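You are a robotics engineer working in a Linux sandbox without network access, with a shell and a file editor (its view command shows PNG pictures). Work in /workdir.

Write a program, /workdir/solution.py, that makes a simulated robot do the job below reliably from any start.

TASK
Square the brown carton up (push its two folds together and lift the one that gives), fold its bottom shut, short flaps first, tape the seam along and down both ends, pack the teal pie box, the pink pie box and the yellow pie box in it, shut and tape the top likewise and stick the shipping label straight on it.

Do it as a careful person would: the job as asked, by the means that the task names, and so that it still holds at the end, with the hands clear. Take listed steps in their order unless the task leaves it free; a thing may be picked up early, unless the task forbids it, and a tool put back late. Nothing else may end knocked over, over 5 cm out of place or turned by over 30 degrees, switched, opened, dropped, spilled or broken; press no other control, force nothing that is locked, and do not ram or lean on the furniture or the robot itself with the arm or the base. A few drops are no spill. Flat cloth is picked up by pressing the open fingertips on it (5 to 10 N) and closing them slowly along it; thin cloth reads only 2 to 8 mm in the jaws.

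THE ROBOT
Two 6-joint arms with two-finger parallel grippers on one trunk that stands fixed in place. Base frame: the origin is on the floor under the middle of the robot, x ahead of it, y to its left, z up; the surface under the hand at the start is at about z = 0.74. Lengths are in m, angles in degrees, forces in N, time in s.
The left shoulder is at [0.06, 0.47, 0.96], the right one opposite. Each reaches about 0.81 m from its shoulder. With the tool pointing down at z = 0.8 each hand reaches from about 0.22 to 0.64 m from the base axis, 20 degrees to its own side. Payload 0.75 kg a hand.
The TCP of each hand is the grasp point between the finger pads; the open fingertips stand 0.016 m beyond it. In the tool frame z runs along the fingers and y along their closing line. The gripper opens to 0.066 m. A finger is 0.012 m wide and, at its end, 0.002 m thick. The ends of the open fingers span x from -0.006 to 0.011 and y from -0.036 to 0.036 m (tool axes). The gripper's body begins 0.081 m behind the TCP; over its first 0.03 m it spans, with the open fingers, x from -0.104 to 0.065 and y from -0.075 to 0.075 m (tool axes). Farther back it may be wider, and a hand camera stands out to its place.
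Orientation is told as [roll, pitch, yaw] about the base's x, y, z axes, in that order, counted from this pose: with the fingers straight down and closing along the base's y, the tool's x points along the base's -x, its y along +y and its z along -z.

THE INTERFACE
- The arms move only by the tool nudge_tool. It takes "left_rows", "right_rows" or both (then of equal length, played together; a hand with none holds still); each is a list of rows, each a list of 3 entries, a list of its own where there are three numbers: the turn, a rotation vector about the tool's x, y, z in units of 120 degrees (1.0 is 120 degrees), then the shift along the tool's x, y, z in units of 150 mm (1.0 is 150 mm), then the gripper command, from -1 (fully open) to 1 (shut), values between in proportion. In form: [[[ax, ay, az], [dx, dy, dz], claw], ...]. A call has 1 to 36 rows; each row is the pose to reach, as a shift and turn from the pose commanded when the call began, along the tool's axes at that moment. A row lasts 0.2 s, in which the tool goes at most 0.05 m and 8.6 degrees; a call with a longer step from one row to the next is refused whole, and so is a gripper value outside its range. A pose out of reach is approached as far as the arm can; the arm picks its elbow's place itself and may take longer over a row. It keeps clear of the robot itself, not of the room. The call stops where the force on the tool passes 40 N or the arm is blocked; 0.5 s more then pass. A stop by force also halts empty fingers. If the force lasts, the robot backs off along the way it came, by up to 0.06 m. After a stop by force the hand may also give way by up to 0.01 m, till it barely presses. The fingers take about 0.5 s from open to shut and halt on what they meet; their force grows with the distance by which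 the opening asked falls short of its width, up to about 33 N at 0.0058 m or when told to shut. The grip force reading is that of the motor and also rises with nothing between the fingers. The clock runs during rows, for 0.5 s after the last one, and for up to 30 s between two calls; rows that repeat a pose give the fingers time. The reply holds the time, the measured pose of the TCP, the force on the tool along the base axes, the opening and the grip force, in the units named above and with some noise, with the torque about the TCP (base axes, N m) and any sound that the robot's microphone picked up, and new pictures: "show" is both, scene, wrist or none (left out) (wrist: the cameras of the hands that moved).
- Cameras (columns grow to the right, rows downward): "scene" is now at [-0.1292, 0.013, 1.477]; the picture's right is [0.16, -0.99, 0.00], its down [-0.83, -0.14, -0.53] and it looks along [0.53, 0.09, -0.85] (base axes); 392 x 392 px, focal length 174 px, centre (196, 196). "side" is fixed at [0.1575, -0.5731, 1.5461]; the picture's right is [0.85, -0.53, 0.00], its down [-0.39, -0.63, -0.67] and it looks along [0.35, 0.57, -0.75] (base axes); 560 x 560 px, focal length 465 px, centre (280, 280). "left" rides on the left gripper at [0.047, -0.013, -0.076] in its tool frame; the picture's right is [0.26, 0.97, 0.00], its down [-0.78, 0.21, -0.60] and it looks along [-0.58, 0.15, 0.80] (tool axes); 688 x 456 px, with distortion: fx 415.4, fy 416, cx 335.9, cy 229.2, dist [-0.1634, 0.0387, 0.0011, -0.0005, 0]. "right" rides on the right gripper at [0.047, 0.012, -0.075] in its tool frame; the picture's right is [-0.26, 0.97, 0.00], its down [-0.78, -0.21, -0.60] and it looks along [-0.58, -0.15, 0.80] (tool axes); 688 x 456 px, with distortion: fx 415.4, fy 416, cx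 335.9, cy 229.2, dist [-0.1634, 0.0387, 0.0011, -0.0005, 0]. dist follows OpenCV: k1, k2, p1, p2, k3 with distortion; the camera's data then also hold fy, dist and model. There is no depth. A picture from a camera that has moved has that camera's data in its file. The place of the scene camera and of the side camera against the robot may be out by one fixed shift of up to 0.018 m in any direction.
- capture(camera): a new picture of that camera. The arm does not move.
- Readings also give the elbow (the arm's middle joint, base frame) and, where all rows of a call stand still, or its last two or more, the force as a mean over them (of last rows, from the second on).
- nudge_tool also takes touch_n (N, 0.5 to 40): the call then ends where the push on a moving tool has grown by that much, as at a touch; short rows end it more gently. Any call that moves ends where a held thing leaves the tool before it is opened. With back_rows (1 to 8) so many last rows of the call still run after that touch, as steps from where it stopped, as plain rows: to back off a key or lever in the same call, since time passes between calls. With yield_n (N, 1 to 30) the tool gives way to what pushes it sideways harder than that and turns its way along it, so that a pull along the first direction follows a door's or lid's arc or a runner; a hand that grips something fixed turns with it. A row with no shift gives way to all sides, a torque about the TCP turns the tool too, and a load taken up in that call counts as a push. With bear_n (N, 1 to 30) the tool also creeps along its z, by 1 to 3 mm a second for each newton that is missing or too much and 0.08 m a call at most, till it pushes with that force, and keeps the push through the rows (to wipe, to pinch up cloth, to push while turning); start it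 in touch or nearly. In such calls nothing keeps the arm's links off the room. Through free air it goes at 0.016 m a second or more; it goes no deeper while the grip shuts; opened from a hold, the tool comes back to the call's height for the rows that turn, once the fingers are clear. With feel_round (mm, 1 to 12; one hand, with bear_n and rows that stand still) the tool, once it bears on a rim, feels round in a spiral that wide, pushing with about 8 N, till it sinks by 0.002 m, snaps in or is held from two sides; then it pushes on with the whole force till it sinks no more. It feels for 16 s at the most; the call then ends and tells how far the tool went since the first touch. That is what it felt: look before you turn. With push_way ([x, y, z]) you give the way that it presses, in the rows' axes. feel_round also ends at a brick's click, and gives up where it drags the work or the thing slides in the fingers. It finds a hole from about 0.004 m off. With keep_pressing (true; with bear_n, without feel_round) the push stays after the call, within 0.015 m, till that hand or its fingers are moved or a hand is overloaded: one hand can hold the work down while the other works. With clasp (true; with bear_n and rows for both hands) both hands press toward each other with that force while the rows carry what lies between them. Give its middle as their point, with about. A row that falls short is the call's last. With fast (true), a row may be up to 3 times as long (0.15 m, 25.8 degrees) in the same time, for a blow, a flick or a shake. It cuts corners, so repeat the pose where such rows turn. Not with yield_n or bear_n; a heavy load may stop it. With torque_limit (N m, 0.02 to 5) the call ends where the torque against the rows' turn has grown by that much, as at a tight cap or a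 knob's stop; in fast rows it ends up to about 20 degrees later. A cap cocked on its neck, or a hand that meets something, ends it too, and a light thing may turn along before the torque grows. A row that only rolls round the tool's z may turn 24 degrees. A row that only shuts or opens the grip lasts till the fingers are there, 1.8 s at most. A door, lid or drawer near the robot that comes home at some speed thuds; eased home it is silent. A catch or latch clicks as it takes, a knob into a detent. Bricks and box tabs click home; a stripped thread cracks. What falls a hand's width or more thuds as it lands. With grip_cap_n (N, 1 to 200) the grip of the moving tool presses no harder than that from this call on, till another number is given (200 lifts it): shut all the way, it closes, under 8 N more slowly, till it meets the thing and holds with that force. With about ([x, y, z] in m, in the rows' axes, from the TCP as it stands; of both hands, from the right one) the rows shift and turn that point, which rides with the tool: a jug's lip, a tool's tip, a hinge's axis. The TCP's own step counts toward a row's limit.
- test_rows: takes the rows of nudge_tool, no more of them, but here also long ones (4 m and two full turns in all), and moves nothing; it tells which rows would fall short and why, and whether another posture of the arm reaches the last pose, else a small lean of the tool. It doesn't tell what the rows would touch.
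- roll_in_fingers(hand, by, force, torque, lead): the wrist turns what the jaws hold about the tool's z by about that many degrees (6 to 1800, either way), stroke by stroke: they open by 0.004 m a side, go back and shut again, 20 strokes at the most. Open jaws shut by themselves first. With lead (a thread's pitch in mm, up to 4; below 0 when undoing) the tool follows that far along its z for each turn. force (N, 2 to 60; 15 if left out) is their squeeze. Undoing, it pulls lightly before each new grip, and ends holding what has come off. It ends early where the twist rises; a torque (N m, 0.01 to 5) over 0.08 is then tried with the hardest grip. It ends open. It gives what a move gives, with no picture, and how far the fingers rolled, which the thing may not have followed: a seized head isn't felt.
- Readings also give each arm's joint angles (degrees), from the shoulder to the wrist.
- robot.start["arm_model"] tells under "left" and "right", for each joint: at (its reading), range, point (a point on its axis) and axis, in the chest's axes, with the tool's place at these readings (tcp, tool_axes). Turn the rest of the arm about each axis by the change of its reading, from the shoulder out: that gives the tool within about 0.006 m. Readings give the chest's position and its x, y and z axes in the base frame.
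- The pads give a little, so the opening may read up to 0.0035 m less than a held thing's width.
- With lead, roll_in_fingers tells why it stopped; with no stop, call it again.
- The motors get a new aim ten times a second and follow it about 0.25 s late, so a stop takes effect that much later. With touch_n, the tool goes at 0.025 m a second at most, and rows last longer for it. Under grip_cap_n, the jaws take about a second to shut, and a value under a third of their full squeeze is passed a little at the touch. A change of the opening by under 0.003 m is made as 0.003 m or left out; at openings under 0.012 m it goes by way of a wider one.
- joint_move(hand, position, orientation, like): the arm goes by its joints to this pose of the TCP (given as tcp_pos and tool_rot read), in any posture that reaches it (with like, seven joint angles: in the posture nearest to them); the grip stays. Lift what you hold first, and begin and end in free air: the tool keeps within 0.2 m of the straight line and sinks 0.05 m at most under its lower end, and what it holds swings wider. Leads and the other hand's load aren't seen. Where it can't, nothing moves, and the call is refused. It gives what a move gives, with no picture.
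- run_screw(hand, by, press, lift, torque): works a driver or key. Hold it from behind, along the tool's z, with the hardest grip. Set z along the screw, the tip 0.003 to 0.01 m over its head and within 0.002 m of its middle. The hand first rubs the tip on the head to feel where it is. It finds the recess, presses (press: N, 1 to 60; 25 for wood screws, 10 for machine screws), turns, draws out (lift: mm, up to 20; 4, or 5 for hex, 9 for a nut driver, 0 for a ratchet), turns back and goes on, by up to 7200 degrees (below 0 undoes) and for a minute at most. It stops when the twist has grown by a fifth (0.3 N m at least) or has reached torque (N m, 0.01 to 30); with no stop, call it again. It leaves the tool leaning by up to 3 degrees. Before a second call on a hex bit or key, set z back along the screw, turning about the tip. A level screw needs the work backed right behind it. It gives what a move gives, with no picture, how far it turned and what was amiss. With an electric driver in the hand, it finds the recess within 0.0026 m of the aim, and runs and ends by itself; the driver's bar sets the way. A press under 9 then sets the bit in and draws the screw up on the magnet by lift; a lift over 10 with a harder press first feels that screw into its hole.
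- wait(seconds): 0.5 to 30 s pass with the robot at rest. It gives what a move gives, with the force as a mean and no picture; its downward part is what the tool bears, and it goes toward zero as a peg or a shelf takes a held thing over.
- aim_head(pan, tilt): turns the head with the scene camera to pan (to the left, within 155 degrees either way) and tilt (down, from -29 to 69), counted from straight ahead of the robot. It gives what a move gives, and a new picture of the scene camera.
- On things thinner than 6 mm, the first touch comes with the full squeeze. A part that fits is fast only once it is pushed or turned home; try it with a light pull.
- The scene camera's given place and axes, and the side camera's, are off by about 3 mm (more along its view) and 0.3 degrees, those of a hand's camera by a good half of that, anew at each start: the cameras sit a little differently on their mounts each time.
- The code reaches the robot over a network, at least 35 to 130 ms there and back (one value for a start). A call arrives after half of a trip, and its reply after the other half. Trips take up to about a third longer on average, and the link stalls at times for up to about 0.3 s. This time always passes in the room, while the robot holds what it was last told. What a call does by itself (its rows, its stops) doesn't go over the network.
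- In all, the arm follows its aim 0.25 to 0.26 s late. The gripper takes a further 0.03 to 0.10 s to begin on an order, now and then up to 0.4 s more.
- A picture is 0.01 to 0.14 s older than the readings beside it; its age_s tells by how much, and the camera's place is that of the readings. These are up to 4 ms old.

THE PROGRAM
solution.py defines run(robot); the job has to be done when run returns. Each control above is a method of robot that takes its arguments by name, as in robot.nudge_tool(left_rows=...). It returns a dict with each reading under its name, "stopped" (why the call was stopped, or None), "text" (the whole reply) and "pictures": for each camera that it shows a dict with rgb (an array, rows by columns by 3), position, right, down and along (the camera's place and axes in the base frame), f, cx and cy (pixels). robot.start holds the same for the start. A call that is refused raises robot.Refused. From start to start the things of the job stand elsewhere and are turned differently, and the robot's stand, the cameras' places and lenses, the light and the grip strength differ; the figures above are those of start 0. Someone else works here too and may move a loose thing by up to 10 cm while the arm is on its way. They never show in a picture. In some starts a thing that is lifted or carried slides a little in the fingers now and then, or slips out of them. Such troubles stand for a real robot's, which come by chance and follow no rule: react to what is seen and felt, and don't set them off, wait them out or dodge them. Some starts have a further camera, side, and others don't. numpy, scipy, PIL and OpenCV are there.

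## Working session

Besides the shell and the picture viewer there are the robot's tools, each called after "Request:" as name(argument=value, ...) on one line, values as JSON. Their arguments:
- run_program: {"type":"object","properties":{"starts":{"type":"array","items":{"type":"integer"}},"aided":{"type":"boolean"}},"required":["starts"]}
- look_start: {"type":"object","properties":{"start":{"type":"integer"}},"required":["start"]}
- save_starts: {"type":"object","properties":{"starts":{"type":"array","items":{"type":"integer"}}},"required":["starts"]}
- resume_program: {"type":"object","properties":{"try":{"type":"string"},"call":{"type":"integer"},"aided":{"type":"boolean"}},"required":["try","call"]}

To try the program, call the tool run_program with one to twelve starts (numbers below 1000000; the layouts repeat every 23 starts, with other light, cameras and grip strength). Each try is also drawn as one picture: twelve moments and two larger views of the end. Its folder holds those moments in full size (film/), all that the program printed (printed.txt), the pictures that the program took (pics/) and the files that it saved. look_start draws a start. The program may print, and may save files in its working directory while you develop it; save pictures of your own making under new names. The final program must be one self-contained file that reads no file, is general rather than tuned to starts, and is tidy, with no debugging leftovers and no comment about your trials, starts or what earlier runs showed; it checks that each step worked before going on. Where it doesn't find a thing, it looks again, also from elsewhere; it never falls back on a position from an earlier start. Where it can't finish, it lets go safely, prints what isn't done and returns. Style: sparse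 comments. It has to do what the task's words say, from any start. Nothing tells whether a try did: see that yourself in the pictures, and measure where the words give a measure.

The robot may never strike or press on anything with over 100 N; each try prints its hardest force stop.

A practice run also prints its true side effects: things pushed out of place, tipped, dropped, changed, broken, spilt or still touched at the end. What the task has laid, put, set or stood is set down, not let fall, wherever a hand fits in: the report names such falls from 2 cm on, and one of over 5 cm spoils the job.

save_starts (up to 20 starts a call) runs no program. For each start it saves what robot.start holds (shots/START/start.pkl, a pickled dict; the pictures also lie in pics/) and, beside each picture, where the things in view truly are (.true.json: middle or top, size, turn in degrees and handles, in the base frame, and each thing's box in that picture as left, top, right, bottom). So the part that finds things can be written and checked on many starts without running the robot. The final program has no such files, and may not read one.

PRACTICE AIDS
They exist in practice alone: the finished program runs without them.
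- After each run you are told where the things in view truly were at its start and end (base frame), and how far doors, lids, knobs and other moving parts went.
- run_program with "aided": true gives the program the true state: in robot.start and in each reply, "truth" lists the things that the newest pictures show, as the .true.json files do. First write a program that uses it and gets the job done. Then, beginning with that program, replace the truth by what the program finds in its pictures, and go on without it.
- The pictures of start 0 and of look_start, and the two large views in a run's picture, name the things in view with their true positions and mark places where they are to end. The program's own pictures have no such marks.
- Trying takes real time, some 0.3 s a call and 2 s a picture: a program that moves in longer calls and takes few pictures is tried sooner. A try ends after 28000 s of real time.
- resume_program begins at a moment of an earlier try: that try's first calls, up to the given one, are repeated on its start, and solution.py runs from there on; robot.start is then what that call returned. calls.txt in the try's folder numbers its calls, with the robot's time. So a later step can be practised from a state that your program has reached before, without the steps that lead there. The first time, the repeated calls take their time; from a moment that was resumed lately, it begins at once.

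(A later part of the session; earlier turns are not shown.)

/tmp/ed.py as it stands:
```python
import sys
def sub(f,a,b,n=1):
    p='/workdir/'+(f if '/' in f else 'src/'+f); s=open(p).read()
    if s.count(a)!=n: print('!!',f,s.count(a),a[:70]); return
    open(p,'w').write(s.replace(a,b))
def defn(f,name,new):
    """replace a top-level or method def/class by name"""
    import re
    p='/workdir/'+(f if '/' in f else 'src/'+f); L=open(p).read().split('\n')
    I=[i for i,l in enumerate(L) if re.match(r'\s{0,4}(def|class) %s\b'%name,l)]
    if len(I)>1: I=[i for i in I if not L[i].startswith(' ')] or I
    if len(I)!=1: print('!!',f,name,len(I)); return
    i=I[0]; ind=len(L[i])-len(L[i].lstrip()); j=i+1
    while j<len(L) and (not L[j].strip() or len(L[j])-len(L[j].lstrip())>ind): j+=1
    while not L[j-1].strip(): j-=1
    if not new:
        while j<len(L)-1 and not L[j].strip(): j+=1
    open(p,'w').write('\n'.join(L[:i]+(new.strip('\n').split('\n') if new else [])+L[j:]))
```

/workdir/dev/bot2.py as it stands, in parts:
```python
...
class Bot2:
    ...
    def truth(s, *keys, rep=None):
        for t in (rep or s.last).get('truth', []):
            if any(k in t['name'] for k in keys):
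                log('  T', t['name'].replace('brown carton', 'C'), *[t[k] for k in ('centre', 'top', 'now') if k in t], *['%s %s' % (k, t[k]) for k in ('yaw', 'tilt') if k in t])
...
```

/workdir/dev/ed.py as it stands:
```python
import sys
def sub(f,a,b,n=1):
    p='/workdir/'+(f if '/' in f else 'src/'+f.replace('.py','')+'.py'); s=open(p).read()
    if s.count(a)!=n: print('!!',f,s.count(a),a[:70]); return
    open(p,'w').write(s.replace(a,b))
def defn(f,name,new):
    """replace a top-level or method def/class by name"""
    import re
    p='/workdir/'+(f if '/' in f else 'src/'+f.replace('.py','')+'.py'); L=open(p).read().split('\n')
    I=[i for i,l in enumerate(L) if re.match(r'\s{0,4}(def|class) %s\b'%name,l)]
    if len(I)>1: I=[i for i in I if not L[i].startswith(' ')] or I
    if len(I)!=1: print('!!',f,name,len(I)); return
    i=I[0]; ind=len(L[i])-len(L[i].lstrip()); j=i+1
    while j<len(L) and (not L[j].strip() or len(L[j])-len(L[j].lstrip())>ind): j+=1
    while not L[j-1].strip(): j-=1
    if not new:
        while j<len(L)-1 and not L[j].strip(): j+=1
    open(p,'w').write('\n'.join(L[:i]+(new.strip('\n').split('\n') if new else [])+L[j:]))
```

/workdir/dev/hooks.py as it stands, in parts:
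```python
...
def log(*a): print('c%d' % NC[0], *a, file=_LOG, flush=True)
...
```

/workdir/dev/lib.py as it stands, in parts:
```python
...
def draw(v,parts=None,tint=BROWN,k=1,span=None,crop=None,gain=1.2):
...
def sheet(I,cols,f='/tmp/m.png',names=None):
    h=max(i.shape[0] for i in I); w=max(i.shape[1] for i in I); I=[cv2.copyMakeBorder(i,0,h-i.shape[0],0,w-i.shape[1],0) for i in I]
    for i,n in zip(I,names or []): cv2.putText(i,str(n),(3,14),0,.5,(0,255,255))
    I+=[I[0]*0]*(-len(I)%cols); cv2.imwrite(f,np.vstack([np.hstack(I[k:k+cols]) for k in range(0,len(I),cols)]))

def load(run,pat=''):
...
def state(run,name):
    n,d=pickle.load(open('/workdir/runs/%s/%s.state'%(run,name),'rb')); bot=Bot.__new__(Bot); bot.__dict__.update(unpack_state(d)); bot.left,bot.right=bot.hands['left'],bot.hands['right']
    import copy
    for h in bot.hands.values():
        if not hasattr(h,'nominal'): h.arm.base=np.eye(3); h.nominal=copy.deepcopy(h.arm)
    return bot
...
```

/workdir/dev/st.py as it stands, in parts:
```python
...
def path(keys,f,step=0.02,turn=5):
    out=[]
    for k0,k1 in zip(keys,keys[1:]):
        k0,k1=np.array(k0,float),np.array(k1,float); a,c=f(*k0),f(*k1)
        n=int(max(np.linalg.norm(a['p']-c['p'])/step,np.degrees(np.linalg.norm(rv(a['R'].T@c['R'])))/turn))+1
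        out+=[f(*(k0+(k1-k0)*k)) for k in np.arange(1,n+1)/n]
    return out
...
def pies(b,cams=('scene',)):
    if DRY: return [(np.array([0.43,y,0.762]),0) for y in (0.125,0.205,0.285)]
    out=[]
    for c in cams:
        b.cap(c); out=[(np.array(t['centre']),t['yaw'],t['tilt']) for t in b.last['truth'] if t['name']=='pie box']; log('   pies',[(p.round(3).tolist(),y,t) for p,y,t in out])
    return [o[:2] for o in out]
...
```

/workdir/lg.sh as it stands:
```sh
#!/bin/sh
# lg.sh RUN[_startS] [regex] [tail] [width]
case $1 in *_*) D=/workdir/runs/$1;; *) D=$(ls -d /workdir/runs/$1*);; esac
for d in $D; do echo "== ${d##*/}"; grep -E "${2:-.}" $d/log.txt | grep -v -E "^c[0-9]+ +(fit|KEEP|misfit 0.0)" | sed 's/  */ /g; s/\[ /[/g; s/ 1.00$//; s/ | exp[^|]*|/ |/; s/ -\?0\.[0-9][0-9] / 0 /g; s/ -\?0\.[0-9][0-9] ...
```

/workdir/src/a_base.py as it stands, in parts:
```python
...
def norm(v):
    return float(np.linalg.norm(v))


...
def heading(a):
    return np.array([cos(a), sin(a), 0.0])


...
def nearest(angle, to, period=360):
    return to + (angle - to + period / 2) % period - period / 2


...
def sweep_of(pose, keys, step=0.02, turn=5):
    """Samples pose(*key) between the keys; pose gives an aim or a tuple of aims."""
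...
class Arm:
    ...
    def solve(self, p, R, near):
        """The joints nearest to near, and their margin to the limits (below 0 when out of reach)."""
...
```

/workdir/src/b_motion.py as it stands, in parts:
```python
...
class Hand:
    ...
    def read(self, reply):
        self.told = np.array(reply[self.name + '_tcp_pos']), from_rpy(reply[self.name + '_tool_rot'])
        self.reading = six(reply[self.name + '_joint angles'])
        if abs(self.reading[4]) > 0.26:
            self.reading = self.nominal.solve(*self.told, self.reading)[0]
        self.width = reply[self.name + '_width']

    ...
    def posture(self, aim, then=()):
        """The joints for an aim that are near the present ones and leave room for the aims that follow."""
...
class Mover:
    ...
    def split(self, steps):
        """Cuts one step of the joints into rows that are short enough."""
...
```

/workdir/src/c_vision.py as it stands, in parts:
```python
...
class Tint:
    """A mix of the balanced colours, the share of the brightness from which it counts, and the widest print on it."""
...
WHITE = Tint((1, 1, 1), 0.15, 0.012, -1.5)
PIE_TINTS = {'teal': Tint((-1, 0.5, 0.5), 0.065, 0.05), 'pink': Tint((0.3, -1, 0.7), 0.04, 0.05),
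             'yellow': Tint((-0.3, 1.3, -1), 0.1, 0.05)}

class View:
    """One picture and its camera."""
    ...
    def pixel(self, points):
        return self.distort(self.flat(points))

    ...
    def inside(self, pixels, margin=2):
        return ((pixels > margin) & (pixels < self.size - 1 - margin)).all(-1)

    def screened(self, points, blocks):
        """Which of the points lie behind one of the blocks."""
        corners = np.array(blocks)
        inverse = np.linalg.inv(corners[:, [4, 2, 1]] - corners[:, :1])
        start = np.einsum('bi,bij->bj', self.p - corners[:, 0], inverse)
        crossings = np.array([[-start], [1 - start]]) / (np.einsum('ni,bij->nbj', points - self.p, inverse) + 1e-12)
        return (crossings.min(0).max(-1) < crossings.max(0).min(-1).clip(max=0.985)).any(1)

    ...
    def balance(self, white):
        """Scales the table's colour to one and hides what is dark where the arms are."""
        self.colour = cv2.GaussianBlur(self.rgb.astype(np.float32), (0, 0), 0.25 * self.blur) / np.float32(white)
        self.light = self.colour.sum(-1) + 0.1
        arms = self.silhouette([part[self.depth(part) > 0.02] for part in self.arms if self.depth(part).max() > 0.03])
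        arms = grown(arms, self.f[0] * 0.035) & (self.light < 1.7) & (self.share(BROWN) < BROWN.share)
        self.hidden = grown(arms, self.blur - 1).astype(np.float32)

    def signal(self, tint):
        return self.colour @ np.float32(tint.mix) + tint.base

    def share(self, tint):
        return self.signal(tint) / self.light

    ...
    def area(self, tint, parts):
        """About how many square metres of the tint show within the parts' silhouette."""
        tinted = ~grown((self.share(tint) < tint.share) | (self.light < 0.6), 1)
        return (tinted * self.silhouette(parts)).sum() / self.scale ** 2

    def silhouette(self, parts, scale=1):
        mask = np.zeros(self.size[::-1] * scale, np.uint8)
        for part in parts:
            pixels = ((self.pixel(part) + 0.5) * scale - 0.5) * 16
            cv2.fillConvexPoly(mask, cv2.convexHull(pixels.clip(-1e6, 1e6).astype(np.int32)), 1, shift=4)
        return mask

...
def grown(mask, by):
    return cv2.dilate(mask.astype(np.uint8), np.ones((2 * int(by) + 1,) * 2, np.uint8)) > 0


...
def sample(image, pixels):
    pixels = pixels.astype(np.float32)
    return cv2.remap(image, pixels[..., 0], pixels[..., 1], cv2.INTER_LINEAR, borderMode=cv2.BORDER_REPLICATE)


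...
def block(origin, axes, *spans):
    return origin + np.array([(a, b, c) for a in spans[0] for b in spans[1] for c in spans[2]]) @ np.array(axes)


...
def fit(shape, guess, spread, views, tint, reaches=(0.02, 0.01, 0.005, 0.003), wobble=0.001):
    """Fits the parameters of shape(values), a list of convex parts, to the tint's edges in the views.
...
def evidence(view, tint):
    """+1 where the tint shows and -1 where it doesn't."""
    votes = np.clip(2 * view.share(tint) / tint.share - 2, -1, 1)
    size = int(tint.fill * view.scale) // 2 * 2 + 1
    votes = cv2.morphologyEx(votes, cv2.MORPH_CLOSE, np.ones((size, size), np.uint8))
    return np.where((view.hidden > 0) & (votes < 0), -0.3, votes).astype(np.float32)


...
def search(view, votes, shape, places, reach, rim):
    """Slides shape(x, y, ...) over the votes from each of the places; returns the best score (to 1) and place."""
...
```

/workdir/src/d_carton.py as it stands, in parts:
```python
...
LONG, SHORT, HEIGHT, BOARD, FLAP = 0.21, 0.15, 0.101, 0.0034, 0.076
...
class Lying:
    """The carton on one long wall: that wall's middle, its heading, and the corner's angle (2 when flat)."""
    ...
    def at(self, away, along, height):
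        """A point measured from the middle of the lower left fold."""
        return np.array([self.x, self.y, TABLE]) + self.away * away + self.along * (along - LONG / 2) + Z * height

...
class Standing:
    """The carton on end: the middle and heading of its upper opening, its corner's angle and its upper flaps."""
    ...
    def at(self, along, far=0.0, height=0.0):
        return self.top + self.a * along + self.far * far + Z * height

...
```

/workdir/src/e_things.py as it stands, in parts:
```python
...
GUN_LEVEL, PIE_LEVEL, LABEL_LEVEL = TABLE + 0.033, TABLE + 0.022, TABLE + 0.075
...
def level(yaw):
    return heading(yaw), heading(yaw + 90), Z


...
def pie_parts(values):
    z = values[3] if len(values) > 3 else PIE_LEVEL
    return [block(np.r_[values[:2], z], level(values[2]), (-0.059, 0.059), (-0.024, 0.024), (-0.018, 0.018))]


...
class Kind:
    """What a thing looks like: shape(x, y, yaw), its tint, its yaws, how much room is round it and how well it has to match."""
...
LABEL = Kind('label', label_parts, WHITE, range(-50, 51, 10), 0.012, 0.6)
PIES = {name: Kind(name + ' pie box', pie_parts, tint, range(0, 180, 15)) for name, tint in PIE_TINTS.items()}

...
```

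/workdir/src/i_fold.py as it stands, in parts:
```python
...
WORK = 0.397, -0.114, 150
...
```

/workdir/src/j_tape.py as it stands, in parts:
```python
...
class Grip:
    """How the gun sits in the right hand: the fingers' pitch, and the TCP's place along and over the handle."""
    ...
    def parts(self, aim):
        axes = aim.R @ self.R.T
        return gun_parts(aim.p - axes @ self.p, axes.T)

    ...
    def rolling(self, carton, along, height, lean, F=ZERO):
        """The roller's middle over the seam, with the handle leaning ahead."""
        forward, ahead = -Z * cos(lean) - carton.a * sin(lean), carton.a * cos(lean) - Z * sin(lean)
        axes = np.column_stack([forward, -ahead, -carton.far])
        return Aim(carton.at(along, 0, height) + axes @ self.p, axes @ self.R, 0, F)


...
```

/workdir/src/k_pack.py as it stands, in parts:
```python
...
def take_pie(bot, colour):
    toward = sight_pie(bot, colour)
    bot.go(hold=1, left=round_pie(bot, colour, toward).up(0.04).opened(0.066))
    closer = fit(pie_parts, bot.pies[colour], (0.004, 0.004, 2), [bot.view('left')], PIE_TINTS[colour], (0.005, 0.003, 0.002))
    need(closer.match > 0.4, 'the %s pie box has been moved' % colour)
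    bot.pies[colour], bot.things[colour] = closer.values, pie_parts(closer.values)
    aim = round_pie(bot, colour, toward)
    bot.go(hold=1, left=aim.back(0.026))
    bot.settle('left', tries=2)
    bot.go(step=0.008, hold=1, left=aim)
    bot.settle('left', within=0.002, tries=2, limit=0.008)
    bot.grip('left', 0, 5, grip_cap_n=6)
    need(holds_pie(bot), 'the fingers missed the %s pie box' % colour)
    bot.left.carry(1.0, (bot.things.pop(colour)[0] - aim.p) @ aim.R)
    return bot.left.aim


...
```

```bash
cd /workdir && ./lg.sh 078_start0 'find (teal|pink|yel)|TROUBLE' 40 100; ls runs/078_start0/v | grep -E 'open_for' | tr '\n' ' '; cat dev/bench.py | head -40
```

```text
== 078_start0
c403 find pink pie box 435 216 7 m0.57 | err 0 0 -1
c403 find yellow pie box None m0.00 | err None
c405 find teal pie box 454 128 8 m0.50 | err 7 -9 0.08
c405 find pink pie box 439 215 8 m0.91 | err 4 -0 0.06
c405 find yellow pie box 430 295 8 m0.78 | err 6 -1 0.11
c407 find teal pie box None m0.19 | err None
c407 find pink pie box 437 216 7 m0.57 | err 2 1 -1
c407 find yellow pie box None m0.50 | err None
c409 find teal pie box 453 128 8 m0.48 | err 6 -8 0.16
c409 find pink pie box 440 216 8 m0.81 | err 5 0 0.06
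c409 find yellow pie box 430 295 8 m0.72 | err 6 -0 -0.06
c411 find teal pie box None m0.22 | err None
c411 find pink pie box None m0.45 | err None
c411 find yellow pie box None m0.56 | err None
c413 find teal pie box 454 128 8 m0.48 | err 7 -9 0.16
c413 find pink pie box 441 215 8 m0.78 | err 6 0 -0.02
c413 find yellow pie box 430 295 8 m0.74 | err 6 -0 0.03
c413 TROUBLE open_for_packing the teal pie box was not seen from close by [2143, 2100, 2057, 2036]
c427 find teal pie box 454 128 8 m0.48 | err 7 -8 0.06
c427 find pink pie box 441 216 8 m0.81 | err 6 0 0.10
c427 find yellow pie box 430 295 8 m0.78 | err 6 -0 0.07
c429 find teal pie box None m0.19 | err None
c429 find pink pie box 437 216 7 m0.57 | err 2 1 -0.78
c429 find yellow pie box None m0.00 | err None
c431 find teal pie box 455 128 8 m0.48 | err 8 -8 0.26
c431 find pink pie box 440 215 8 m0.84 | err 5 0 0.00
c431 find yellow pie box 430 295 8 m0.79 | err 6 -1 0.09
c433 find teal pie box None m0.17 | err None
c433 find pink pie box 437 216 7 m0.52 | err 2 1 -0.74
c433 find yellow pie box None m0.43 | err None
c435 find teal pie box 454 128 8 m0.53 | err 7 -9 0.24
c435 find pink pie box 439 215 8 m0.90 | err 4 -0 -0.05
c435 find yellow pie box 430 294 8 m0.76 | err 5 -1 0.04
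c437 find teal pie box None m0.24 | err None
c437 find pink pie box 437 215 7 m0.81 | err 2 0 -0.42
c437 find yellow pie box None m0.13 | err None
c439 find teal pie box 453 127 8 m0.38 | err 6 -9 0.03
c439 find pink pie box 439 215 8 m0.91 | err 4 -0 0.05
c439 find yellow pie box 430 294 8 m0.78 | err 6 -1 -0.08
c439 TROUBLE open_for_packing the teal pie box was not seen from close by [2143, 2100, 2057, 2036]
0342_open_for_packing_left.pkl 0344_open_for_packing_scene.pkl 0353_open_for_packing_scene.pkl 0354_open_for_packing_left.pkl 0355_open_for_packing_right.pkl 0357_open_for_packing_scene.pkl 0373_open_for_packing_scene.pkl 0374_open_for_packing_left.pkl 0375_open_for_packing_right.pkl 0377_open_for_packing_left.pkl 0379_open_for_packing_left.pkl 0381_open_for_packing_left.pkl 0383_open_for_packing_left.pkl 0385_open_for_packing_left.pkl 0387_open_for_packing_left.pkl 0392_open_for_packing_scene.pkl 0393_open_for_packing_left.pkl 0394_open_for_packing_right.pkl 0401_open_for_packing_left.pkl 0403_open_for_packing_left.pkl 0405_open_for_packing_left.pkl 0407_open_for_packing_left.pkl 0409_open_for_packing_left.pkl 0411_open_for_packing_left.pkl 0413_open_for_packing_left.pkl 0418_open_for_packing_scene.pkl 0419_open_for_packing_left.pkl 0420_open_for_packing_right.pkl 0427_open_for_packing_left.pkl 0429_open_for_packing_left.pkl 0431_open_for_packing_left.pkl 0433_open_for_packing_left.pkl 0435_open_for_packing_left.pkl 0437_open_for_packing_left.pkl 0439_open_for_packing_left.pkl exec(open('/workdir/dev/lib.py').read())
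import re
PAR=eval(os.environ.get('PAR','0'))
def cases(runs):
    out=[]
    for run in runs:
        L=open('/workdir/runs/%s/log.txt'%run).read(); b=state(run,'calibrate'); al=None
        if not hasattr(b,'align'):
            t=[v.truth['C'][0] for v in load(run,'calibrate_scene') if 'C' in v.truth][0]; al=(np.r_[t['centre'][:2],0],b.carton.yaw-t['yaw'],np.r_[b.carton.values[:2],0])
        for m in re.finditer(r'c(\d+) look (\S+) s\S* \| exp (.*?) \| got (.*?) \| true (.*)',L):
            if 'None' in m[5]: continue
            e,t=[np.array([float(x) for x in m[i].split()]) for i in (3,5)]; e[:2]/=1e3; t[:2]/=1e3; t=t[:-1]; c=int(m[1])
            if len(e)!=len(t): continue
            if al: t[:2]=(about(Z,al[1])@(np.r_[t[:2],0]-al[0])+al[2])[:2]; t[2]+=al[1]
            inv=m[2] in ('turn_over','bottom_shorts','bring_to_work','shut_tape')
            out.append((run,c,m[2],Lying(*e) if len(e)==4 else Standing(*e,inverted=inv),t))
    return out
def views_of(run,c):
    V=[]
    while not V or V[0].name!='scene': V=load(run,'%04d_'%(c-len(V)))+V
    return V
if __name__=='__main__':
    E=[]
    for run,c,tag,g,t in cases(sys.argv[1:]):
        if norm(t[:2]-g.values[:2])>.05: continue
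        s,C=recognise(views_of(run,c),g); e=np.r_[(np.array(C.values)-t)*np.r_[1e3,1e3,np.ones(len(t)-2)],np.zeros(8-len(t))]; E.append(np.r_[e,s])
        if (abs(e)>[4,4,2,3,6,6,12,12]).any() or s<.5: print(run[1:3]+'_'+run[9:],c,tag[:9],'%.2f'%s,*np.nan_to_num(e).round().astype(int))
    print('rms',np.sqrt(np.nanmean(np.square(E),0)).round(2),len(E))
```

```bash
cd /workdir && cat > /tmp/a.py <<'E'
exec(open('/workdir/dev/lib.py').read())
I=[]
for c in ('0377','0379'):
    v=load('078_start0',c+'_')[0]; t=min(v.truth['pie box'],key=lambda e:e['centre'][1]); p=np.r_[t['centre'][:2],t['yaw']]
    I.append(draw(v,pie_parts(p),PIE_TINTS['teal'],k=2 if c=='0377' else 1.3,crop=(np.r_[p[:2],.76],(440,330)),gain=1.6))
    s=v.share(PIE_TINTS['teal']); v.rgb=np.repeat(np.clip(s/0.13*255/1.6,0,255)[...,None],3,2).astype(np.uint8)
    I.append(draw(v,pie_parts(p),PIE_TINTS['teal'],k=2 if c=='0377' else 1.3,crop=(np.r_[p[:2],.76],(440,330)),gain=1.6))
    print(v.white)
sheet(I,2)
E
python3 /tmp/a.py
```

```text
{'scene': array([117., 116., 117.]), 'left': array([115., 115., 115.]), 'right': array([131., 131., 135.])}
{'scene': array([117., 116., 117.]), 'left': array([115., 115., 115.]), 'right': array([131., 131., 135.])}
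```

View /tmp/m.png

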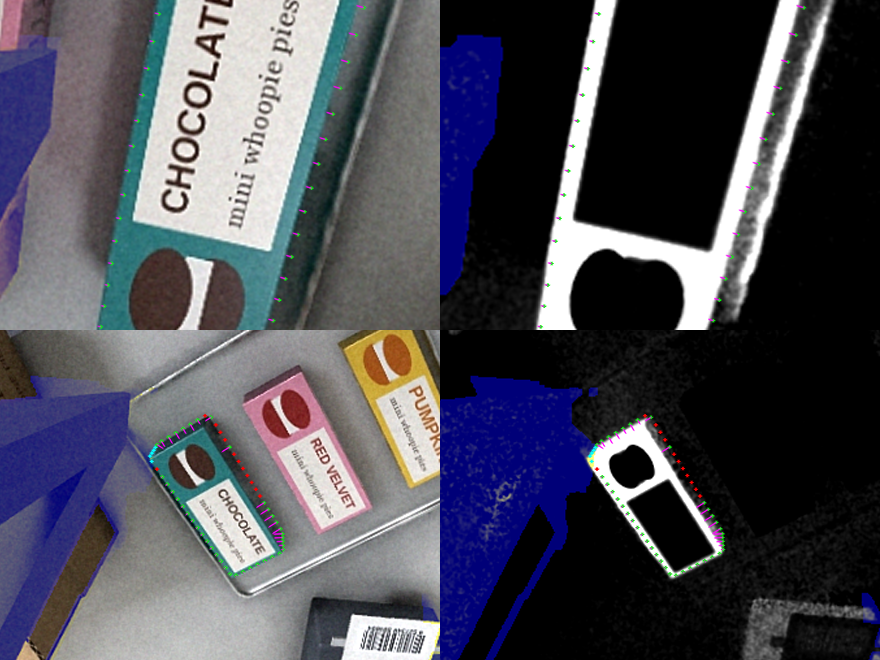

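```bash
cd /workdir && cat > dev/pies.py <<'E'
exec(open('/workdir/dev/lib.py').read())
import re
def pie_cases(runs):
    out=[]
    for run in runs:
        if not os.path.exists('/workdir/runs/%s/log.txt'%run): continue
        L=open('/workdir/runs/%s/log.txt'%run).read(); cs=sorted({int(c) for c in re.findall(r'c(\d+) find \w+ pie',L)})[:7]
        for c in cs:
            V=load(run,'%04d_'%c)
            if not V: continue
            v=V[0]; C=v.carton; C=Lying(*C) if len(C)==4 else Standing(*C,inverted=False)
            for t in v.truth.get('pie box',[]):
                p=np.r_[t['centre'][:2],t['yaw']]
                if norm(p[:2]-C.values[:2])<.1: continue
                corners=pie_parts(p)[0]
                if not v.inside(v.pixel(corners)).all(): continue
                ring=np.array([np.r_[p[:2],.78]+heading(p[2])*a+heading(p[2]+90)*b for a in np.linspace(-.055,.055,23) for b in np.linspace(-.023,.023,24)])
                px=v.pixel(ring)[None]
                if sample(v.hidden,px).mean()>.1 or v.screened(ring,C.parts()).mean()>.1: continue
                sh={k:np.percentile(sample(v.share(T),px),85)/T.share for k,T in PIE_TINTS.items()}; k=max(sh,key=sh.get)
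                out.append((run,c,v,C,k,p,sh[k],np.percentile(sample(v.signal(PIE_TINTS[k]),px),85)))
    return out
E
cat > /tmp/a.py <<'E'
exec(open('/workdir/dev/pies.py').read())
seen={}
for r in sorted(os.listdir('/workdir/runs')):
    if r>='066': seen.setdefault(r[4:],[]).append(r)
runs=[max(rs,key=lambda r:(open('/workdir/runs/%s/log.txt'%r).read().count(' pie box ')>8,r)) for rs in seen.values()]
print(runs)
K=pie_cases(runs); print(len(K))
for k in PIE_TINTS: print(k,np.percentile([c[6] for c in K if c[4]==k],[0,10,50,90,100]).round(2),np.percentile([c[7] for c in K if c[4]==k],[0,10,50,90,100]).round(2))
for c in K: c[2].__dict__.pop('colour',0); c[2].__dict__.pop('light',0); c[2].hidden=None
pickle.dump([(r,c,v.__dict__,C.values,k,p) for r,c,v,C,k,p,_,_ in K],open('/tmp/pies.pkl','wb'))
E
export OMP_NUM_THREADS=1; time python3 /tmp/a.py
```

```text
['078_start0', '077_start17', '078_start2', '067_start9', '073_start22', '078_start1', '073_start13', '078_start5', '078_start3', '074_start6', '074_start7', '075_start8', '078_start10', '075_start12', '077_start15', '078_start19', '076_start20', '078_start4']
192
teal [2.61 2.79 3.25 3.61 4.32] [0.26 0.3  0.35 0.41 0.46]
pink [1.8  1.85 1.94 2.   2.08] [0.15 0.17 0.19 0.22 0.23]
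yellow [1.61 1.8  2.01 2.16 2.38] [0.34 0.42 0.48 0.54 0.59]
real	0m7.894s
user	0m6.586s
sys	0m1.216s
```

```bash
cd /workdir && cat > /tmp/b.py <<'E'
exec(open('/workdir/dev/lib.py').read())
K=[]
for r,c,d,C,k,p in pickle.load(open('/tmp/pies.pkl','rb')):
    v=View.__new__(View); v.__dict__.update(d); v.balance(v.white['left']); K.append((r,c,v,Lying(*C) if len(C)==4 else Standing(*C,inverted=False),k,p))
def top_parts(values): return [block(np.r_[values[:2], PIE_LEVEL], level(values[2]), (-0.059, 0.059), (-0.024, 0.024), (0.017, 0.018))]
def tall(values): return [block(np.r_[values[:2], PIE_LEVEL], level(values[2]), (-0.059, 0.059), (-0.024, 0.024), (-0.018, 0.018))]
rng=np.random.default_rng(0)
def trial(name,tints,shapes):
    R=[]
    for r,c,v,C,k,p in K:
        T=tints[k]; best=None
        for sh in shapes:
            votes=evidence(v,T); score,place=search(v,votes,sh,[(*p[:2],round(p[2]/15)*15+d) for d in (-15,0,15)],.03,.006)
            f=fit(sh,place,[.02,.02,8],[v],T,(0.012,0.006,0.003,0.002))
            if best is None or f.match>best[0].match: best=f,score
        f,score=best; e=f.values-p; e[2]=nearest(e[2],0,180); R.append((list(PIE_TINTS).index(k),v.p[2]<1.05,score,f.match,e[0]*1e3,e[1]*1e3,e[2]))
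    R=np.array(R); print(name)
    for close in (0,1):
        for i,k in enumerate(PIE_TINTS):
            S=R[(R[:,0]==i)&(R[:,1]==close)]
            print('  ',close,k[:4],len(S),'score',np.percentile(S[:,2],[0,10]).round(2),'match',np.percentile(S[:,3],[0,10,50]).round(2),'mean',S[:,4:6].mean(0).round(1),'sd',S[:,4:].std(0).round(1))
    return R
if __name__=='__main__':
    T1=dict(PIE_TINTS); T1['teal']=Tint((-1,.5,.5),.1,.05)
    trial('now',PIE_TINTS,[tall]); trial('t.1 both',T1,[tall,top_parts])
    T2={'teal':Tint((-1,.5,.5),.06,.05,-.12),'pink':Tint((.3,-1,.7),.025,.05,-.07),'yellow':Tint((-.3,1.3,-1),.06,.05,-.18)}
    trial('base top',T2,[top_parts])
E
export OMP_NUM_THREADS=1; time python3 /tmp/b.py
```

```text
now
   0 teal 39 score [0.78 0.8 ] match [0.29 0.42 0.53] mean [ 3.3 -4.1] sd [3.2 3.6 0.6]
   0 pink 54 score [0.78 0.79] match [0.4  0.75 0.85] mean [ 2.3 -0.7] sd [2.7 1.2 0.4]
   0 yell 61 score [0.75 0.79] match [0.31 0.47 0.6 ] mean [ 3.  -0.6] sd [2.9 2.6 0.6]
   1 teal 16 score [0.78 0.78] match [0.17 0.22 0.71] mean [ 0.7 -1.8] sd [2.5 1.2 2.2]
   1 pink 12 score [0.77 0.8 ] match [0.71 0.71 0.87] mean [ 1.  -1.2] sd [2.4 1.3 0.3]
   1 yell 10 score [0.78 0.79] match [0.69 0.71 0.85] mean [ 0.3 -0.8] sd [2.4 2.  0.3]
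t.1 both
   0 teal 39 score [0.8  0.81] match [0.74 0.78 0.88] mean [-0.4 -0.6] sd [2.4 1.3 0.3]
   0 pink 54 score [0.78 0.82] match [0.79 0.85 0.91] mean [ 0.3 -0.4] sd [3.  1.2 0.3]
   0 yell 61 score [0.78 0.79] match [0.66 0.77 0.9 ] mean [ 0.  -0.4] sd [2.  0.9 0.4]
   1 teal 16 score [0.77 0.78] match [0.98 1.   1.  ] mean [ 0.6 -0.5] sd [1.7 0.7 0.3]
   1 pink 12 score [0.78 0.8 ] match [0.98 1.   1.  ] mean [ 0.8 -0.6] sd [2.  0.5 0.3]
   1 yell 10 score [0.78 0.79] match [1. 1. 1.] mean [ 0.5 -0.1] sd [2.1 1.1 0.3]
base top
   0 teal 39 score [0.77 0.79] match [0.72 0.78 0.89] mean [-0.3 -0.6] sd [2.9 1.3 0.3]
   0 pink 54 score [0.59 0.77] match [0.67 0.87 0.9 ] mean [-0.5 -0.3] sd [2.  1.1 0.3]
   0 yell 61 score [0.47 0.71] match [0.6  0.78 0.9 ] mean [-0.1 -0.4] sd [2.4 0.9 0.3]
   1 teal 16 score [0.74 0.77] match [0.98 0.99 1.  ] mean [ 0.4 -0.5] sd [1.3 0.7 0.3]
   1 pink 12 score [0.78 0.79] match [0.96 1.   1.  ] mean [ 0.4 -0.6] sd [1.4 0.4 0.3]
   1 yell 10 score [0.78 0.79] match [0.94 0.96 1.  ] mean [-0.4 -0.1] sd [1.5 1.1 0.3]
real	0m35.569s
user	0m35.187s
sys	0m2.370s
```

```bash
cd /workdir && cat > /tmp/c.py <<'E'
__name__='x'
exec(open('/tmp/b.py').read())
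T1=dict(PIE_TINTS); T1['teal']=Tint((-1,.5,.5),.1,.05)
trial('t.1 top',T1,[top_parts])
T2={'teal':Tint((-1,.5,.5),.08,.05,-.05),'pink':Tint((.3,-1,.7),.028,.05,-.03),'yellow':Tint((-.3,1.3,-1),.07,.05,-.08)}
trial('half base top',T2,[top_parts])
E
export OMP_NUM_THREADS=1; time python3 /tmp/c.py
```

```text
t.1 top
   0 teal 39 score [0.78 0.78] match [0.22 0.59 0.86] mean [-1.6 -0.5] sd [3.2 1.2 3. ]
   0 pink 54 score [0.79 0.83] match [0.65 0.67 0.88] mean [-1.6 -0.2] sd [3.2 1.1 0.3]
   0 yell 61 score [0.69 0.79] match [0.26 0.76 0.87] mean [-1.4 -0.4] sd [3.4 1.  1.8]
   1 teal 16 score [0.77 0.78] match [0.98 1.   1.  ] mean [ 0.4 -0.5] sd [1.3 0.7 0.3]
   1 pink 12 score [0.78 0.8 ] match [0.98 1.   1.  ] mean [ 0.4 -0.6] sd [1.4 0.5 0.3]
   1 yell 10 score [0.78 0.79] match [1. 1. 1.] mean [-0.5 -0. ] sd [1.5 1.1 0.3]
half base top
   0 teal 39 score [0.79 0.8 ] match [0.57 0.75 0.89] mean [-0.6 -0.5] sd [2.4 1.3 0.3]
   0 pink 54 score [0.8  0.83] match [0.8  0.81 0.96] mean [-1.5 -0.3] sd [3.1 1.1 0.3]
   0 yell 61 score [0.78 0.8 ] match [0.6 0.8 1. ] mean [-1.1 -0.4] sd [2.9 0.9 0.3]
   1 teal 16 score [0.77 0.78] match [1. 1. 1.] mean [ 0.4 -0.5] sd [1.3 0.7 0.3]
   1 pink 12 score [0.79 0.8 ] match [1. 1. 1.] mean [ 0.4 -0.5] sd [1.4 0.4 0.3]
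   1 yell 10 score [0.77 0.79] match [1. 1. 1.] mean [-0.5 -0. ] sd [1.5 1.1 0.3]
real	0m18.197s
user	0m17.452s
sys	0m1.629s
```

```bash
cd /workdir && cat > /tmp/d.py <<'E'
exec(open('/workdir/dev/lib.py').read())
import re
T2={'teal':Tint((-1,.5,.5),.08,.05,-.05),'pink':Tint((.3,-1,.7),.028,.05,-.03),'yellow':Tint((-.3,1.3,-1),.07,.05,-.08)}
for run in sorted(os.listdir('/workdir/runs')):
    if run<'070': continue
    L=open('/workdir/runs/%s/log.txt'%run).read(); out=[]; last=None
    for m in re.finditer(r'c(\d+) look \S+ \S+ \| exp .*? \| got (.*?) \|.*\nc\d+ inside (\[.*?\]) (.*)',L):
        c=int(m[1]); g=np.array(m[2].split(),float); g[:2]/=1e3; C=Standing(*g,inverted=False); n=len(eval(m[4]))
        if n==last or n in (1,): continue
        last=n; V=load(run,'%04d_'%c)+load(run,'%04d_'%(c-1))
        floor = block(C.at(0, 0, -HEIGHT), (C.a, C.far, Z), (-0.1, 0.1), (-0.07, 0.07), (0, 0.05))
        out.append('%d:'%n+' '.join('/'.join('%.0f'%(1e4*sum(v.area(T[k],[floor]) for v in V)) for T in (PIE_TINTS,T2)) for k in T2))
    if out: print(run,' | '.join(out))
E
export OMP_NUM_THREADS=1; time python3 /tmp/d.py
```

```text
075_start12 0:0/0 0/0 0/0 | 2:18/10 27/26 0/0 | 3:13/7 20/14 30/27
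075_start17 0:0/0 0/0 0/0 | 2:23/16 45/43 0/0 | 3:19/13 34/30 43/37
075_start19 0:0/0 0/0 0/0
075_start8 0:0/0 0/0 0/0 | 2:15/9 25/20 0/0 | 3:13/7 17/11 29/25
076_start15 0:0/0 0/0 0/0
076_start17 0:0/0 0/0 0/0
076_start20 0:0/0 0/0 0/0 | 2:20/12 45/42 0/0 | 3:15/9 31/25 43/32
077_start15 0:0/0 0/0 0/0 | 2:22/14 40/37 0/0 | 3:15/10 28/21 42/34
077_start17 0:0/0 0/0 0/0 | 2:23/16 46/44 0/0 | 3:18/12 31/24 44/38
078_start0 0:0/0 0/0 0/0
078_start1 0:0/0 0/0 0/0 | 2:14/9 28/25 0/0 | 3:12/7 20/14 31/26
078_start19 0:0/0 0/0 0/0 | 2:18/10 27/25 0/0 | 3:11/5 19/13 31/26
078_start2 0:0/0 0/0 0/0 | 2:15/9 44/43 0/0 | 3:10/5 33/28 42/31
078_start3 0:0/0 0/0 0/0 | 2:16/10 26/24 0/0 | 3:14/8 19/14 32/28
078_start4 0:0/0 0/0 0/0 | 2:20/14 42/39 0/0
078_start5 0:0/0 0/0 0/0 | 2:20/13 42/38 0/0 | 3:15/9 29/22 31/27
real	0m3.060s
user	0m2.826s
sys	0m0.146s
```

```bash
cd /workdir && cat > /tmp/e.py <<'E'
exec(open('/workdir/dev/ed.py').read())
sub('c_vision',"""PIE_TINTS = {'teal': Tint((-1, 0.5, 0.5), 0.065, 0.05), 'pink': Tint((0.3, -1, 0.7), 0.04, 0.05),
             'yellow': Tint((-0.3, 1.3, -1), 0.1, 0.05)}""","""PIE_TINTS = {'teal': Tint((-1, 0.5, 0.5), 0.08, 0.05, -0.05), 'pink': Tint((0.3, -1, 0.7), 0.028, 0.05, -0.03),
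             'yellow': Tint((-0.3, 1.3, -1), 0.07, 0.05, -0.08)}""")
sub('c_vision',"""        tinted = ~grown((self.share(tint) < tint.share) | (self.light < 0.6), 1)
        return (tinted * self.silhouette(parts)).sum() / self.scale ** 2""","""        return (~grown(self.share(tint) < tint.share, 1) * self.silhouette(parts)).sum() / self.scale ** 2""")
defn('e_things','pie_parts','''def pie_parts(values, bottom=-0.018):
    return [block(np.r_[values[:2], PIE_LEVEL], level(values[2]), (-0.059, 0.059), (-0.024, 0.024), (bottom, 0.018))]


def pie_lid(values):
    """A pie box is recognised by its lid, since its sides may lie in deep shade."""
    return pie_parts(values, 0.017)
''')
sub('e_things',"Kind(name + ' pie box', pie_parts,","Kind(name + ' pie box', pie_lid,")
sub('k_pack',"closer = fit(pie_parts,","closer = fit(pie_lid,")
E
python3 /tmp/e.py; python3 /tmp/d.py | sed -E 's/[0-9]+\///g' | grep '|'; cat dev/walls.py; python3 dev/walls.py $(ls runs | grep -E '^07[78]') | cut -c1-200
```

```text
075_start12 0:0 0 0 | 2:11 26 0 | 3:7 14 27
075_start17 0:0 0 0 | 2:17 44 0 | 3:13 35 37
075_start8 0:0 0 0 | 2:9 20 0 | 3:7 13 25
076_start20 0:0 0 0 | 2:13 42 0 | 3:10 34 32
077_start15 0:0 0 0 | 2:16 38 0 | 3:11 27 34
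077_start17 0:0 0 0 | 2:16 44 0 | 3:13 31 38
078_start1 0:0 0 0 | 2:9 25 0 | 3:7 15 26
078_start19 0:0 0 0 | 2:11 25 0 | 3:6 13 26
078_start2 0:0 0 0 | 2:10 43 0 | 3:6 33 31
078_start3 0:0 0 0 | 2:10 24 0 | 3:8 14 28
078_start4 0:0 0 0 | 2:15 40 0
078_start5 0:0 0 0 | 2:14 39 0 | 3:11 26 27
exec(open('/workdir/dev/lib.py').read())
import re
for d in sorted(sum([glob.glob('/workdir/runs/%s*'%a) for a in sys.argv[1:]],[])):
    run=d.split('/')[-1]; L=open(d+'/log.txt').read(); M={int(l.split()[0]):l for l in open(d+'/moves.txt')}; h=state(run,'calibrate').right
    for m in list(re.finditer(r'c(\d+) +FIT rs \[(.*?)\]',L))[:2]:
        g=Grip(*[float(x) for x in m[2].split()]); T=re.findall(r'c(\d+) +touch \{.r.: (\S+)\}',L[m.end():])[:3]
        if len(T)<3: continue
        lk=re.findall(r'look (\S+).*true (.*)',L[:m.start()])[-1]; t=[float(x) for x in lk[1].split()][:8]; C=Standing(t[0]/1e3,t[1]/1e3,*t[2:],inverted='2' not in lk[0]); out=[]
        for c,sg in ((int(T[0][0]),1),(int(T[-1][0]),-1)):
            for k in (c-1,c,c+1):
                r=re.search(r'r \[(.*?)\] F\[(.*?)\] w(\S+) q(\S+)',M[k]); q=np.radians(eval(r[4])); p0,R=h.arm.pose(q+h.offset); p=np.array(eval(r[1]))+p0-h.nominal.pose(q)[0]
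                ro=p-R@g.R.T@g.p-C.top; out.append('%.0f,%.0f,%.0f F%.0f w%.1f'%((sg*ro@C.a+.1204)*1e3,ro@C.far*1e3,ro[2]*1e3,-sg*np.array(eval(r[2]))@C.a,float(r[3])*1e3))
        print(run[:3],run[9:],'p%.0f'%g.values[0],' | '.join(out))
077 15 p32 -15,0,-56 F-8 w21.7 | 1,8,-51 F15 w22.0 | 4,0,-7 F6 w22.0 | -13,0,-15 F2 w22.0 | 5,6,-7 F13 w22.0 | 5,4,-54 F5 w22.0
077 15 p30 -14,2,-57 F-7 w21.7 | 0,9,-54 F12 w21.7 | 7,2,-7 F5 w22.2 | -15,-2,-9 F5 w21.7 | 2,5,-8 F12 w22.0 | 5,1,-49 F6 w22.5
077 17 p49 -13,-1,-56 F-10 w21.9 | 11,2,-52 F14 w22.3 | 11,0,-7 F5 w22.8 | -15,4,-5 F-7 w21.9 | 7,11,3 F14 w23.5 | 9,11,-43 F6 w23.5
077 17 p49 -13,-1,-55 F-9 w21.9 | 11,5,-49 F15 w22.3 | 17,-3,-4 F6 w23.0 | -14,-0,-11 F-7 w21.9 | 11,10,-4 F11 w23.5 | 17,6,-49 F5 w23.9
077 3 p49 -10,3,-52 F-11 w21.9 | 11,7,-50 F12 w22.8 | 12,-2,-7 F5 w22.9 | -15,1,-10 F3 w21.9 | 9,7,-4 F13 w23.6 | 11,7,-46 F6 w23.6
077 3 p49 -13,0,-55 F2 w21.9 | 10,2,-55 F17 w22.3 | 15,-5,-7 F6 w22.8 | -13,4,-8 F-6 w21.9 | 13,8,-1 F11 w23.2 | 11,13,-49 F7 w23.4
078 0 p49 -17,1,-64 F-9 w21.8 | 4,1,-61 F16 w22.0 | 5,-0,-7 F-2 w22.0 | -12,4,-10 F-1 w21.9 | 6,15,-3 F12 w22.3 | 8,12,-49 F6 w22.4
078 1 p25 -15,2,-65 F1 w21.6 | 2,7,-58 F14 w22.0 | -0,3,-6 F8 w22.0 | -12,3,-7 F1 w22.0 | 0,5,-15 F10 w22.0 | 6,3,-55 F5 w22.4
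078 1 p25 -12,1,-64 F-7 w21.6 | 2,4,-61 F13 w22.0 | 7,1,-6 F7 w22.0 | 255,1,-65 F-6 w21.6 | 240,4,-65 F-13 w22.0 | 237,-1,-8 F-7 w22.0
078 10 p50 -13,1,-62 F-9 w21.8 | 10,4,-62 F16 w22.6 | 18,-1,-2 F7 w23.0 | -12,-0,-12 F-3 w21.8 | 13,8,-3 F13 w23.2 | 13,8,-51 F7 w23.4
078 10 p49 -17,-1,-65 F0 w21.8 | 12,6,-59 F15 w22.7 | 17,-3,-4 F7 w23.2 | -13,0,-11 F-6 w21.8 | 15,8,-2 F12 w23.6 | 14,7,-51 F6 w23.6
078 10 p50 -13,1,-62 F-9 w21.8 | 10,4,-62 F16 w22.6 | 18,-1,-2 F7 w23.0 | -12,-0,-12 F-3 w21.8 | 13,8,-3 F13 w23.2 | 13,8,-51 F7 w23.4
078 10 p49 -17,-1,-65 F0 w21.8 | 12,6,-59 F15 w22.7 | 17,-3,-4 F7 w23.2 | -13,0,-11 F-6 w21.8 | 15,8,-2 F12 w23.6 | 14,7,-51 F6 w23.6
078 19 p49 -15,-3,-66 F-8 w21.8 | 8,4,-60 F12 w22.3 | 8,0,-7 F6 w22.5 | -12,3,-5 F4 w21.8 | 9,7,-3 F12 w22.7 | 11,3,-47 F6 w22.7
078 19 p50 -15,-0,-64 F12 w21.8 | 7,5,-59 F15 w22.3 | 10,-1,-6 F6 w22.5 | -13,0,-6 F8 w22.0 | 6,10,-2 F12 w22.7 | 8,7,-47 F7 w22.9
078 19 p49 -15,-3,-66 F-8 w21.8 | 8,4,-60 F12 w22.3 | 8,0,-7 F6 w22.5 | -12,3,-5 F4 w21.8 | 9,7,-3 F12 w22.7 | 11,3,-47 F6 w22.7
078 19 p50 -15,-0,-64 F12 w21.8 | 7,5,-59 F15 w22.3 | 10,-1,-6 F6 w22.5 | -13,0,-6 F8 w22.0 | 6,10,-2 F12 w22.7 | 8,7,-47 F7 w22.9
078 2 p43 -15,-1,-65 F2 w21.7 | 2,4,-63 F16 w22.2 | 5,-3,-8 F7 w22.2 | -14,1,-5 F1 w21.7 | 2,9,0 F14 w22.7 | 4,11,-45 F7 w23.0
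078 2 p48 -12,-1,-65 F5 w21.7 | 4,7,-59 F11 w22.2 | 8,-0,-7 F6 w22.5 | -15,1,-9 F-2 w21.7 | 3,9,-2 F14 w22.2 | 3,11,-49 F6 w22.5
078 3 p49 -14,-4,-63 F-10 w21.9 | 13,1,-58 F16 w22.6 | 13,-2,-7 F6 w22.8 | -12,0,-7 F0 w21.9 | 11,9,1 F12 w23.6 | 12,10,-46 F7 w23.6
078 3 p49 -11,1,-63 F1 w21.9 | 12,8,-56 F16 w22.8 | 14,-3,-5 F6 w23.1 | -14,1,-4 F7 w21.9 | 3,10,-1 F13 w23.6 | 3,8,-46 F6 w23.6
078 4 p50 -11,-0,-63 F-1 w21.8 | 13,3,-60 F15 w22.7 | 17,1,-4 F5 w23.2 | -11,5,0 F9 w21.8 | 10,8,-3 F12 w23.5 | 12,8,-47 F5 w23.5
078 5 p33 -12,1,-64 F-1 w21.8 | 4,8,-58 F15 w22.1 | 6,-0,-7 F6 w22.4 | -13,2,-12 F-5 w21.8 | 5,8,-11 F12 w22.4 | 7,7,-56 F5 w22.4
078 5 p39 -13,3,-64 F-6 w21.8 | 3,8,-61 F14 w22.4 | 8,-3,-7 F8 w22.7 | -16,3,-10 F-6 w21.8 | 2,9,-5 F13 w23.0 | 3,5,-52 F6 w23.2
```

```bash
cd /workdir && ./lg.sh 078_start1 'TROUBLE|FIT rs|STOP' 12 170; cat > /tmp/a.py <<'E'
exec(open('/workdir/dev/lib.py').read())
b=state('078_start1','calibrate'); h=b.right; print(np.degrees(h.arm.range).T.round())
for inv in (True,False):
  C=Standing(*WORK,90,90,90,90,90,inverted=inv)
  for pitch in (15,20,25,32,42,50):
    g=Grip(pitch); keys=((-0.14,0.035,-15),(-0.134,-0.064,-15),(-.126,.03,-15),(-.06,.014,-15),(0,.014,10),(.098,.014,10),(.134,.02,58),(.12,-.053,60),(.15,-.056,40),(.19,0,25),(.16,.09,20),(.05,.13,10))
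    q=h.posture(g.rolling(C,*keys[0]),[Grip().rolling(C,*k) for k in keys[:8]]); out=[]
    for k0,k1 in zip(keys,keys[1:]):
        for a in sweep_of(partial(g.rolling,C),[k0,k1]): q,m=h.arm.solve(a.p,a.R,q)
        out.append(','.join('%.0f'%x for x in np.degrees(q[3:])))
    print(int(inv),pitch,' '.join(out[::1]))
E
python3 /tmp/a.py
```

```text
== 078_start1
c265 FIT rs [25.043 -0.1816 -0.0074] sd [0.4226 0.0007 0.0006] m0.59 n 81 0.1s
c580 FIT rs [24.8945 -0.1849 -0.0074] sd [0.4606 0.0007 0.0006] m0.54 n 73 0.1s
c600 GUN TROUBLE the right hand cannot reach its place
c607 TROUBLE shut_tape2 the right hand cannot reach its place [1951, 1911]
c648 FIT rs [24.5309 -0.1838 -0.0069] sd [0.4611 0.0007 0.0006] m0.56 n 75 0.1s
c669 GUN TROUBLE the right hand cannot reach its place
c676 TROUBLE shut_tape2 the right hand cannot reach its place [1951, 1911]
c715 FIT rs [24.3977 -0.1837 -0.0077] sd [0.4629 0.0007 0.0006] m0.56 n 75 0.1s
c736 GUN TROUBLE the right hand cannot reach its place
c743 TROUBLE shut_tape2 the right hand cannot reach its place [1951, 1911]
[[-175. -104.    2. -175. -105. -175.]
 [ 175.   70.  178.  175.  126.  175.]]
1 15 93,51,-97 81,51,-78 88,45,-86 101,17,-116 202,4,-213 252,51,-294 240,57,-278 242,45,-266 259,33,-274 292,25,-309 382,20,-393
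1 20 84,51,-89 72,53,-70 77,46,-77 71,15,-87 -38,5,27 -100,54,60 -111,57,75 -106,44,84 -87,35,73 -56,31,39 12,27,-24
1 25 75,52,-81 64,57,-63 68,48,-68 43,18,-59 -21,13,11 -93,57,54 -103,59,69 -96,45,75 -75,38,61 -48,37,31 6,35,-18
1 32 63,55,-70 54,62,-54 56,53,-57 21,25,-37 -16,24,6 -84,63,47 -93,62,61 -83,49,63 -62,44,49 -40,47,24 1,46,-14
1 42 48,62,-57 43,74,-43 43,63,-45 7,39,-23 -13,40,3 -74,72,38 -80,69,51 -68,56,50 -49,54,37 -34,61,17 -3,62,-11
1 50 39,71,-48 37,86,-35 36,73,-38 1,51,-18 -12,52,2 -68,80,33 -73,75,45 -59,64,42 -42,64,30 -30,73,14 -5,75,-10
0 15 101,53,-111 91,50,-94 101,46,-105 136,24,-154 185,19,-195 242,56,-278 234,63,-266 232,52,-251 240,38,-251 260,24,-274 420,9,-432
0 20 93,51,-104 82,51,-86 91,44,-95 123,17,-141 196,11,-205 251,57,-285 242,62,-272 241,50,-259 252,36,-263 279,26,-293 384,14,-397
0 25 84,50,-95 73,52,-78 80,44,-85 97,12,-114 240,5,-249 259,59,-291 251,62,-278 252,48,-267 266,36,-275 294,29,-307 370,21,-383
0 32 71,50,-83 61,55,-67 66,47,-72 43,13,-60 -35,11,26 -91,62,61 -99,63,74 -94,48,80 -77,39,69 -52,37,39 2,31,-15
0 42 54,55,-68 47,63,-54 50,54,-57 10,25,-27 -19,26,10 -78,69,51 -85,67,63 -76,52,65 -58,46,51 -40,49,28 -3,47,-10
0 50 43,61,-57 39,72,-46 39,62,-47 2,37,-18 -15,38,7 -71,75,44 -76,72,56 -65,58,54 -47,54,41 -34,60,22 -5,59,-8
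```

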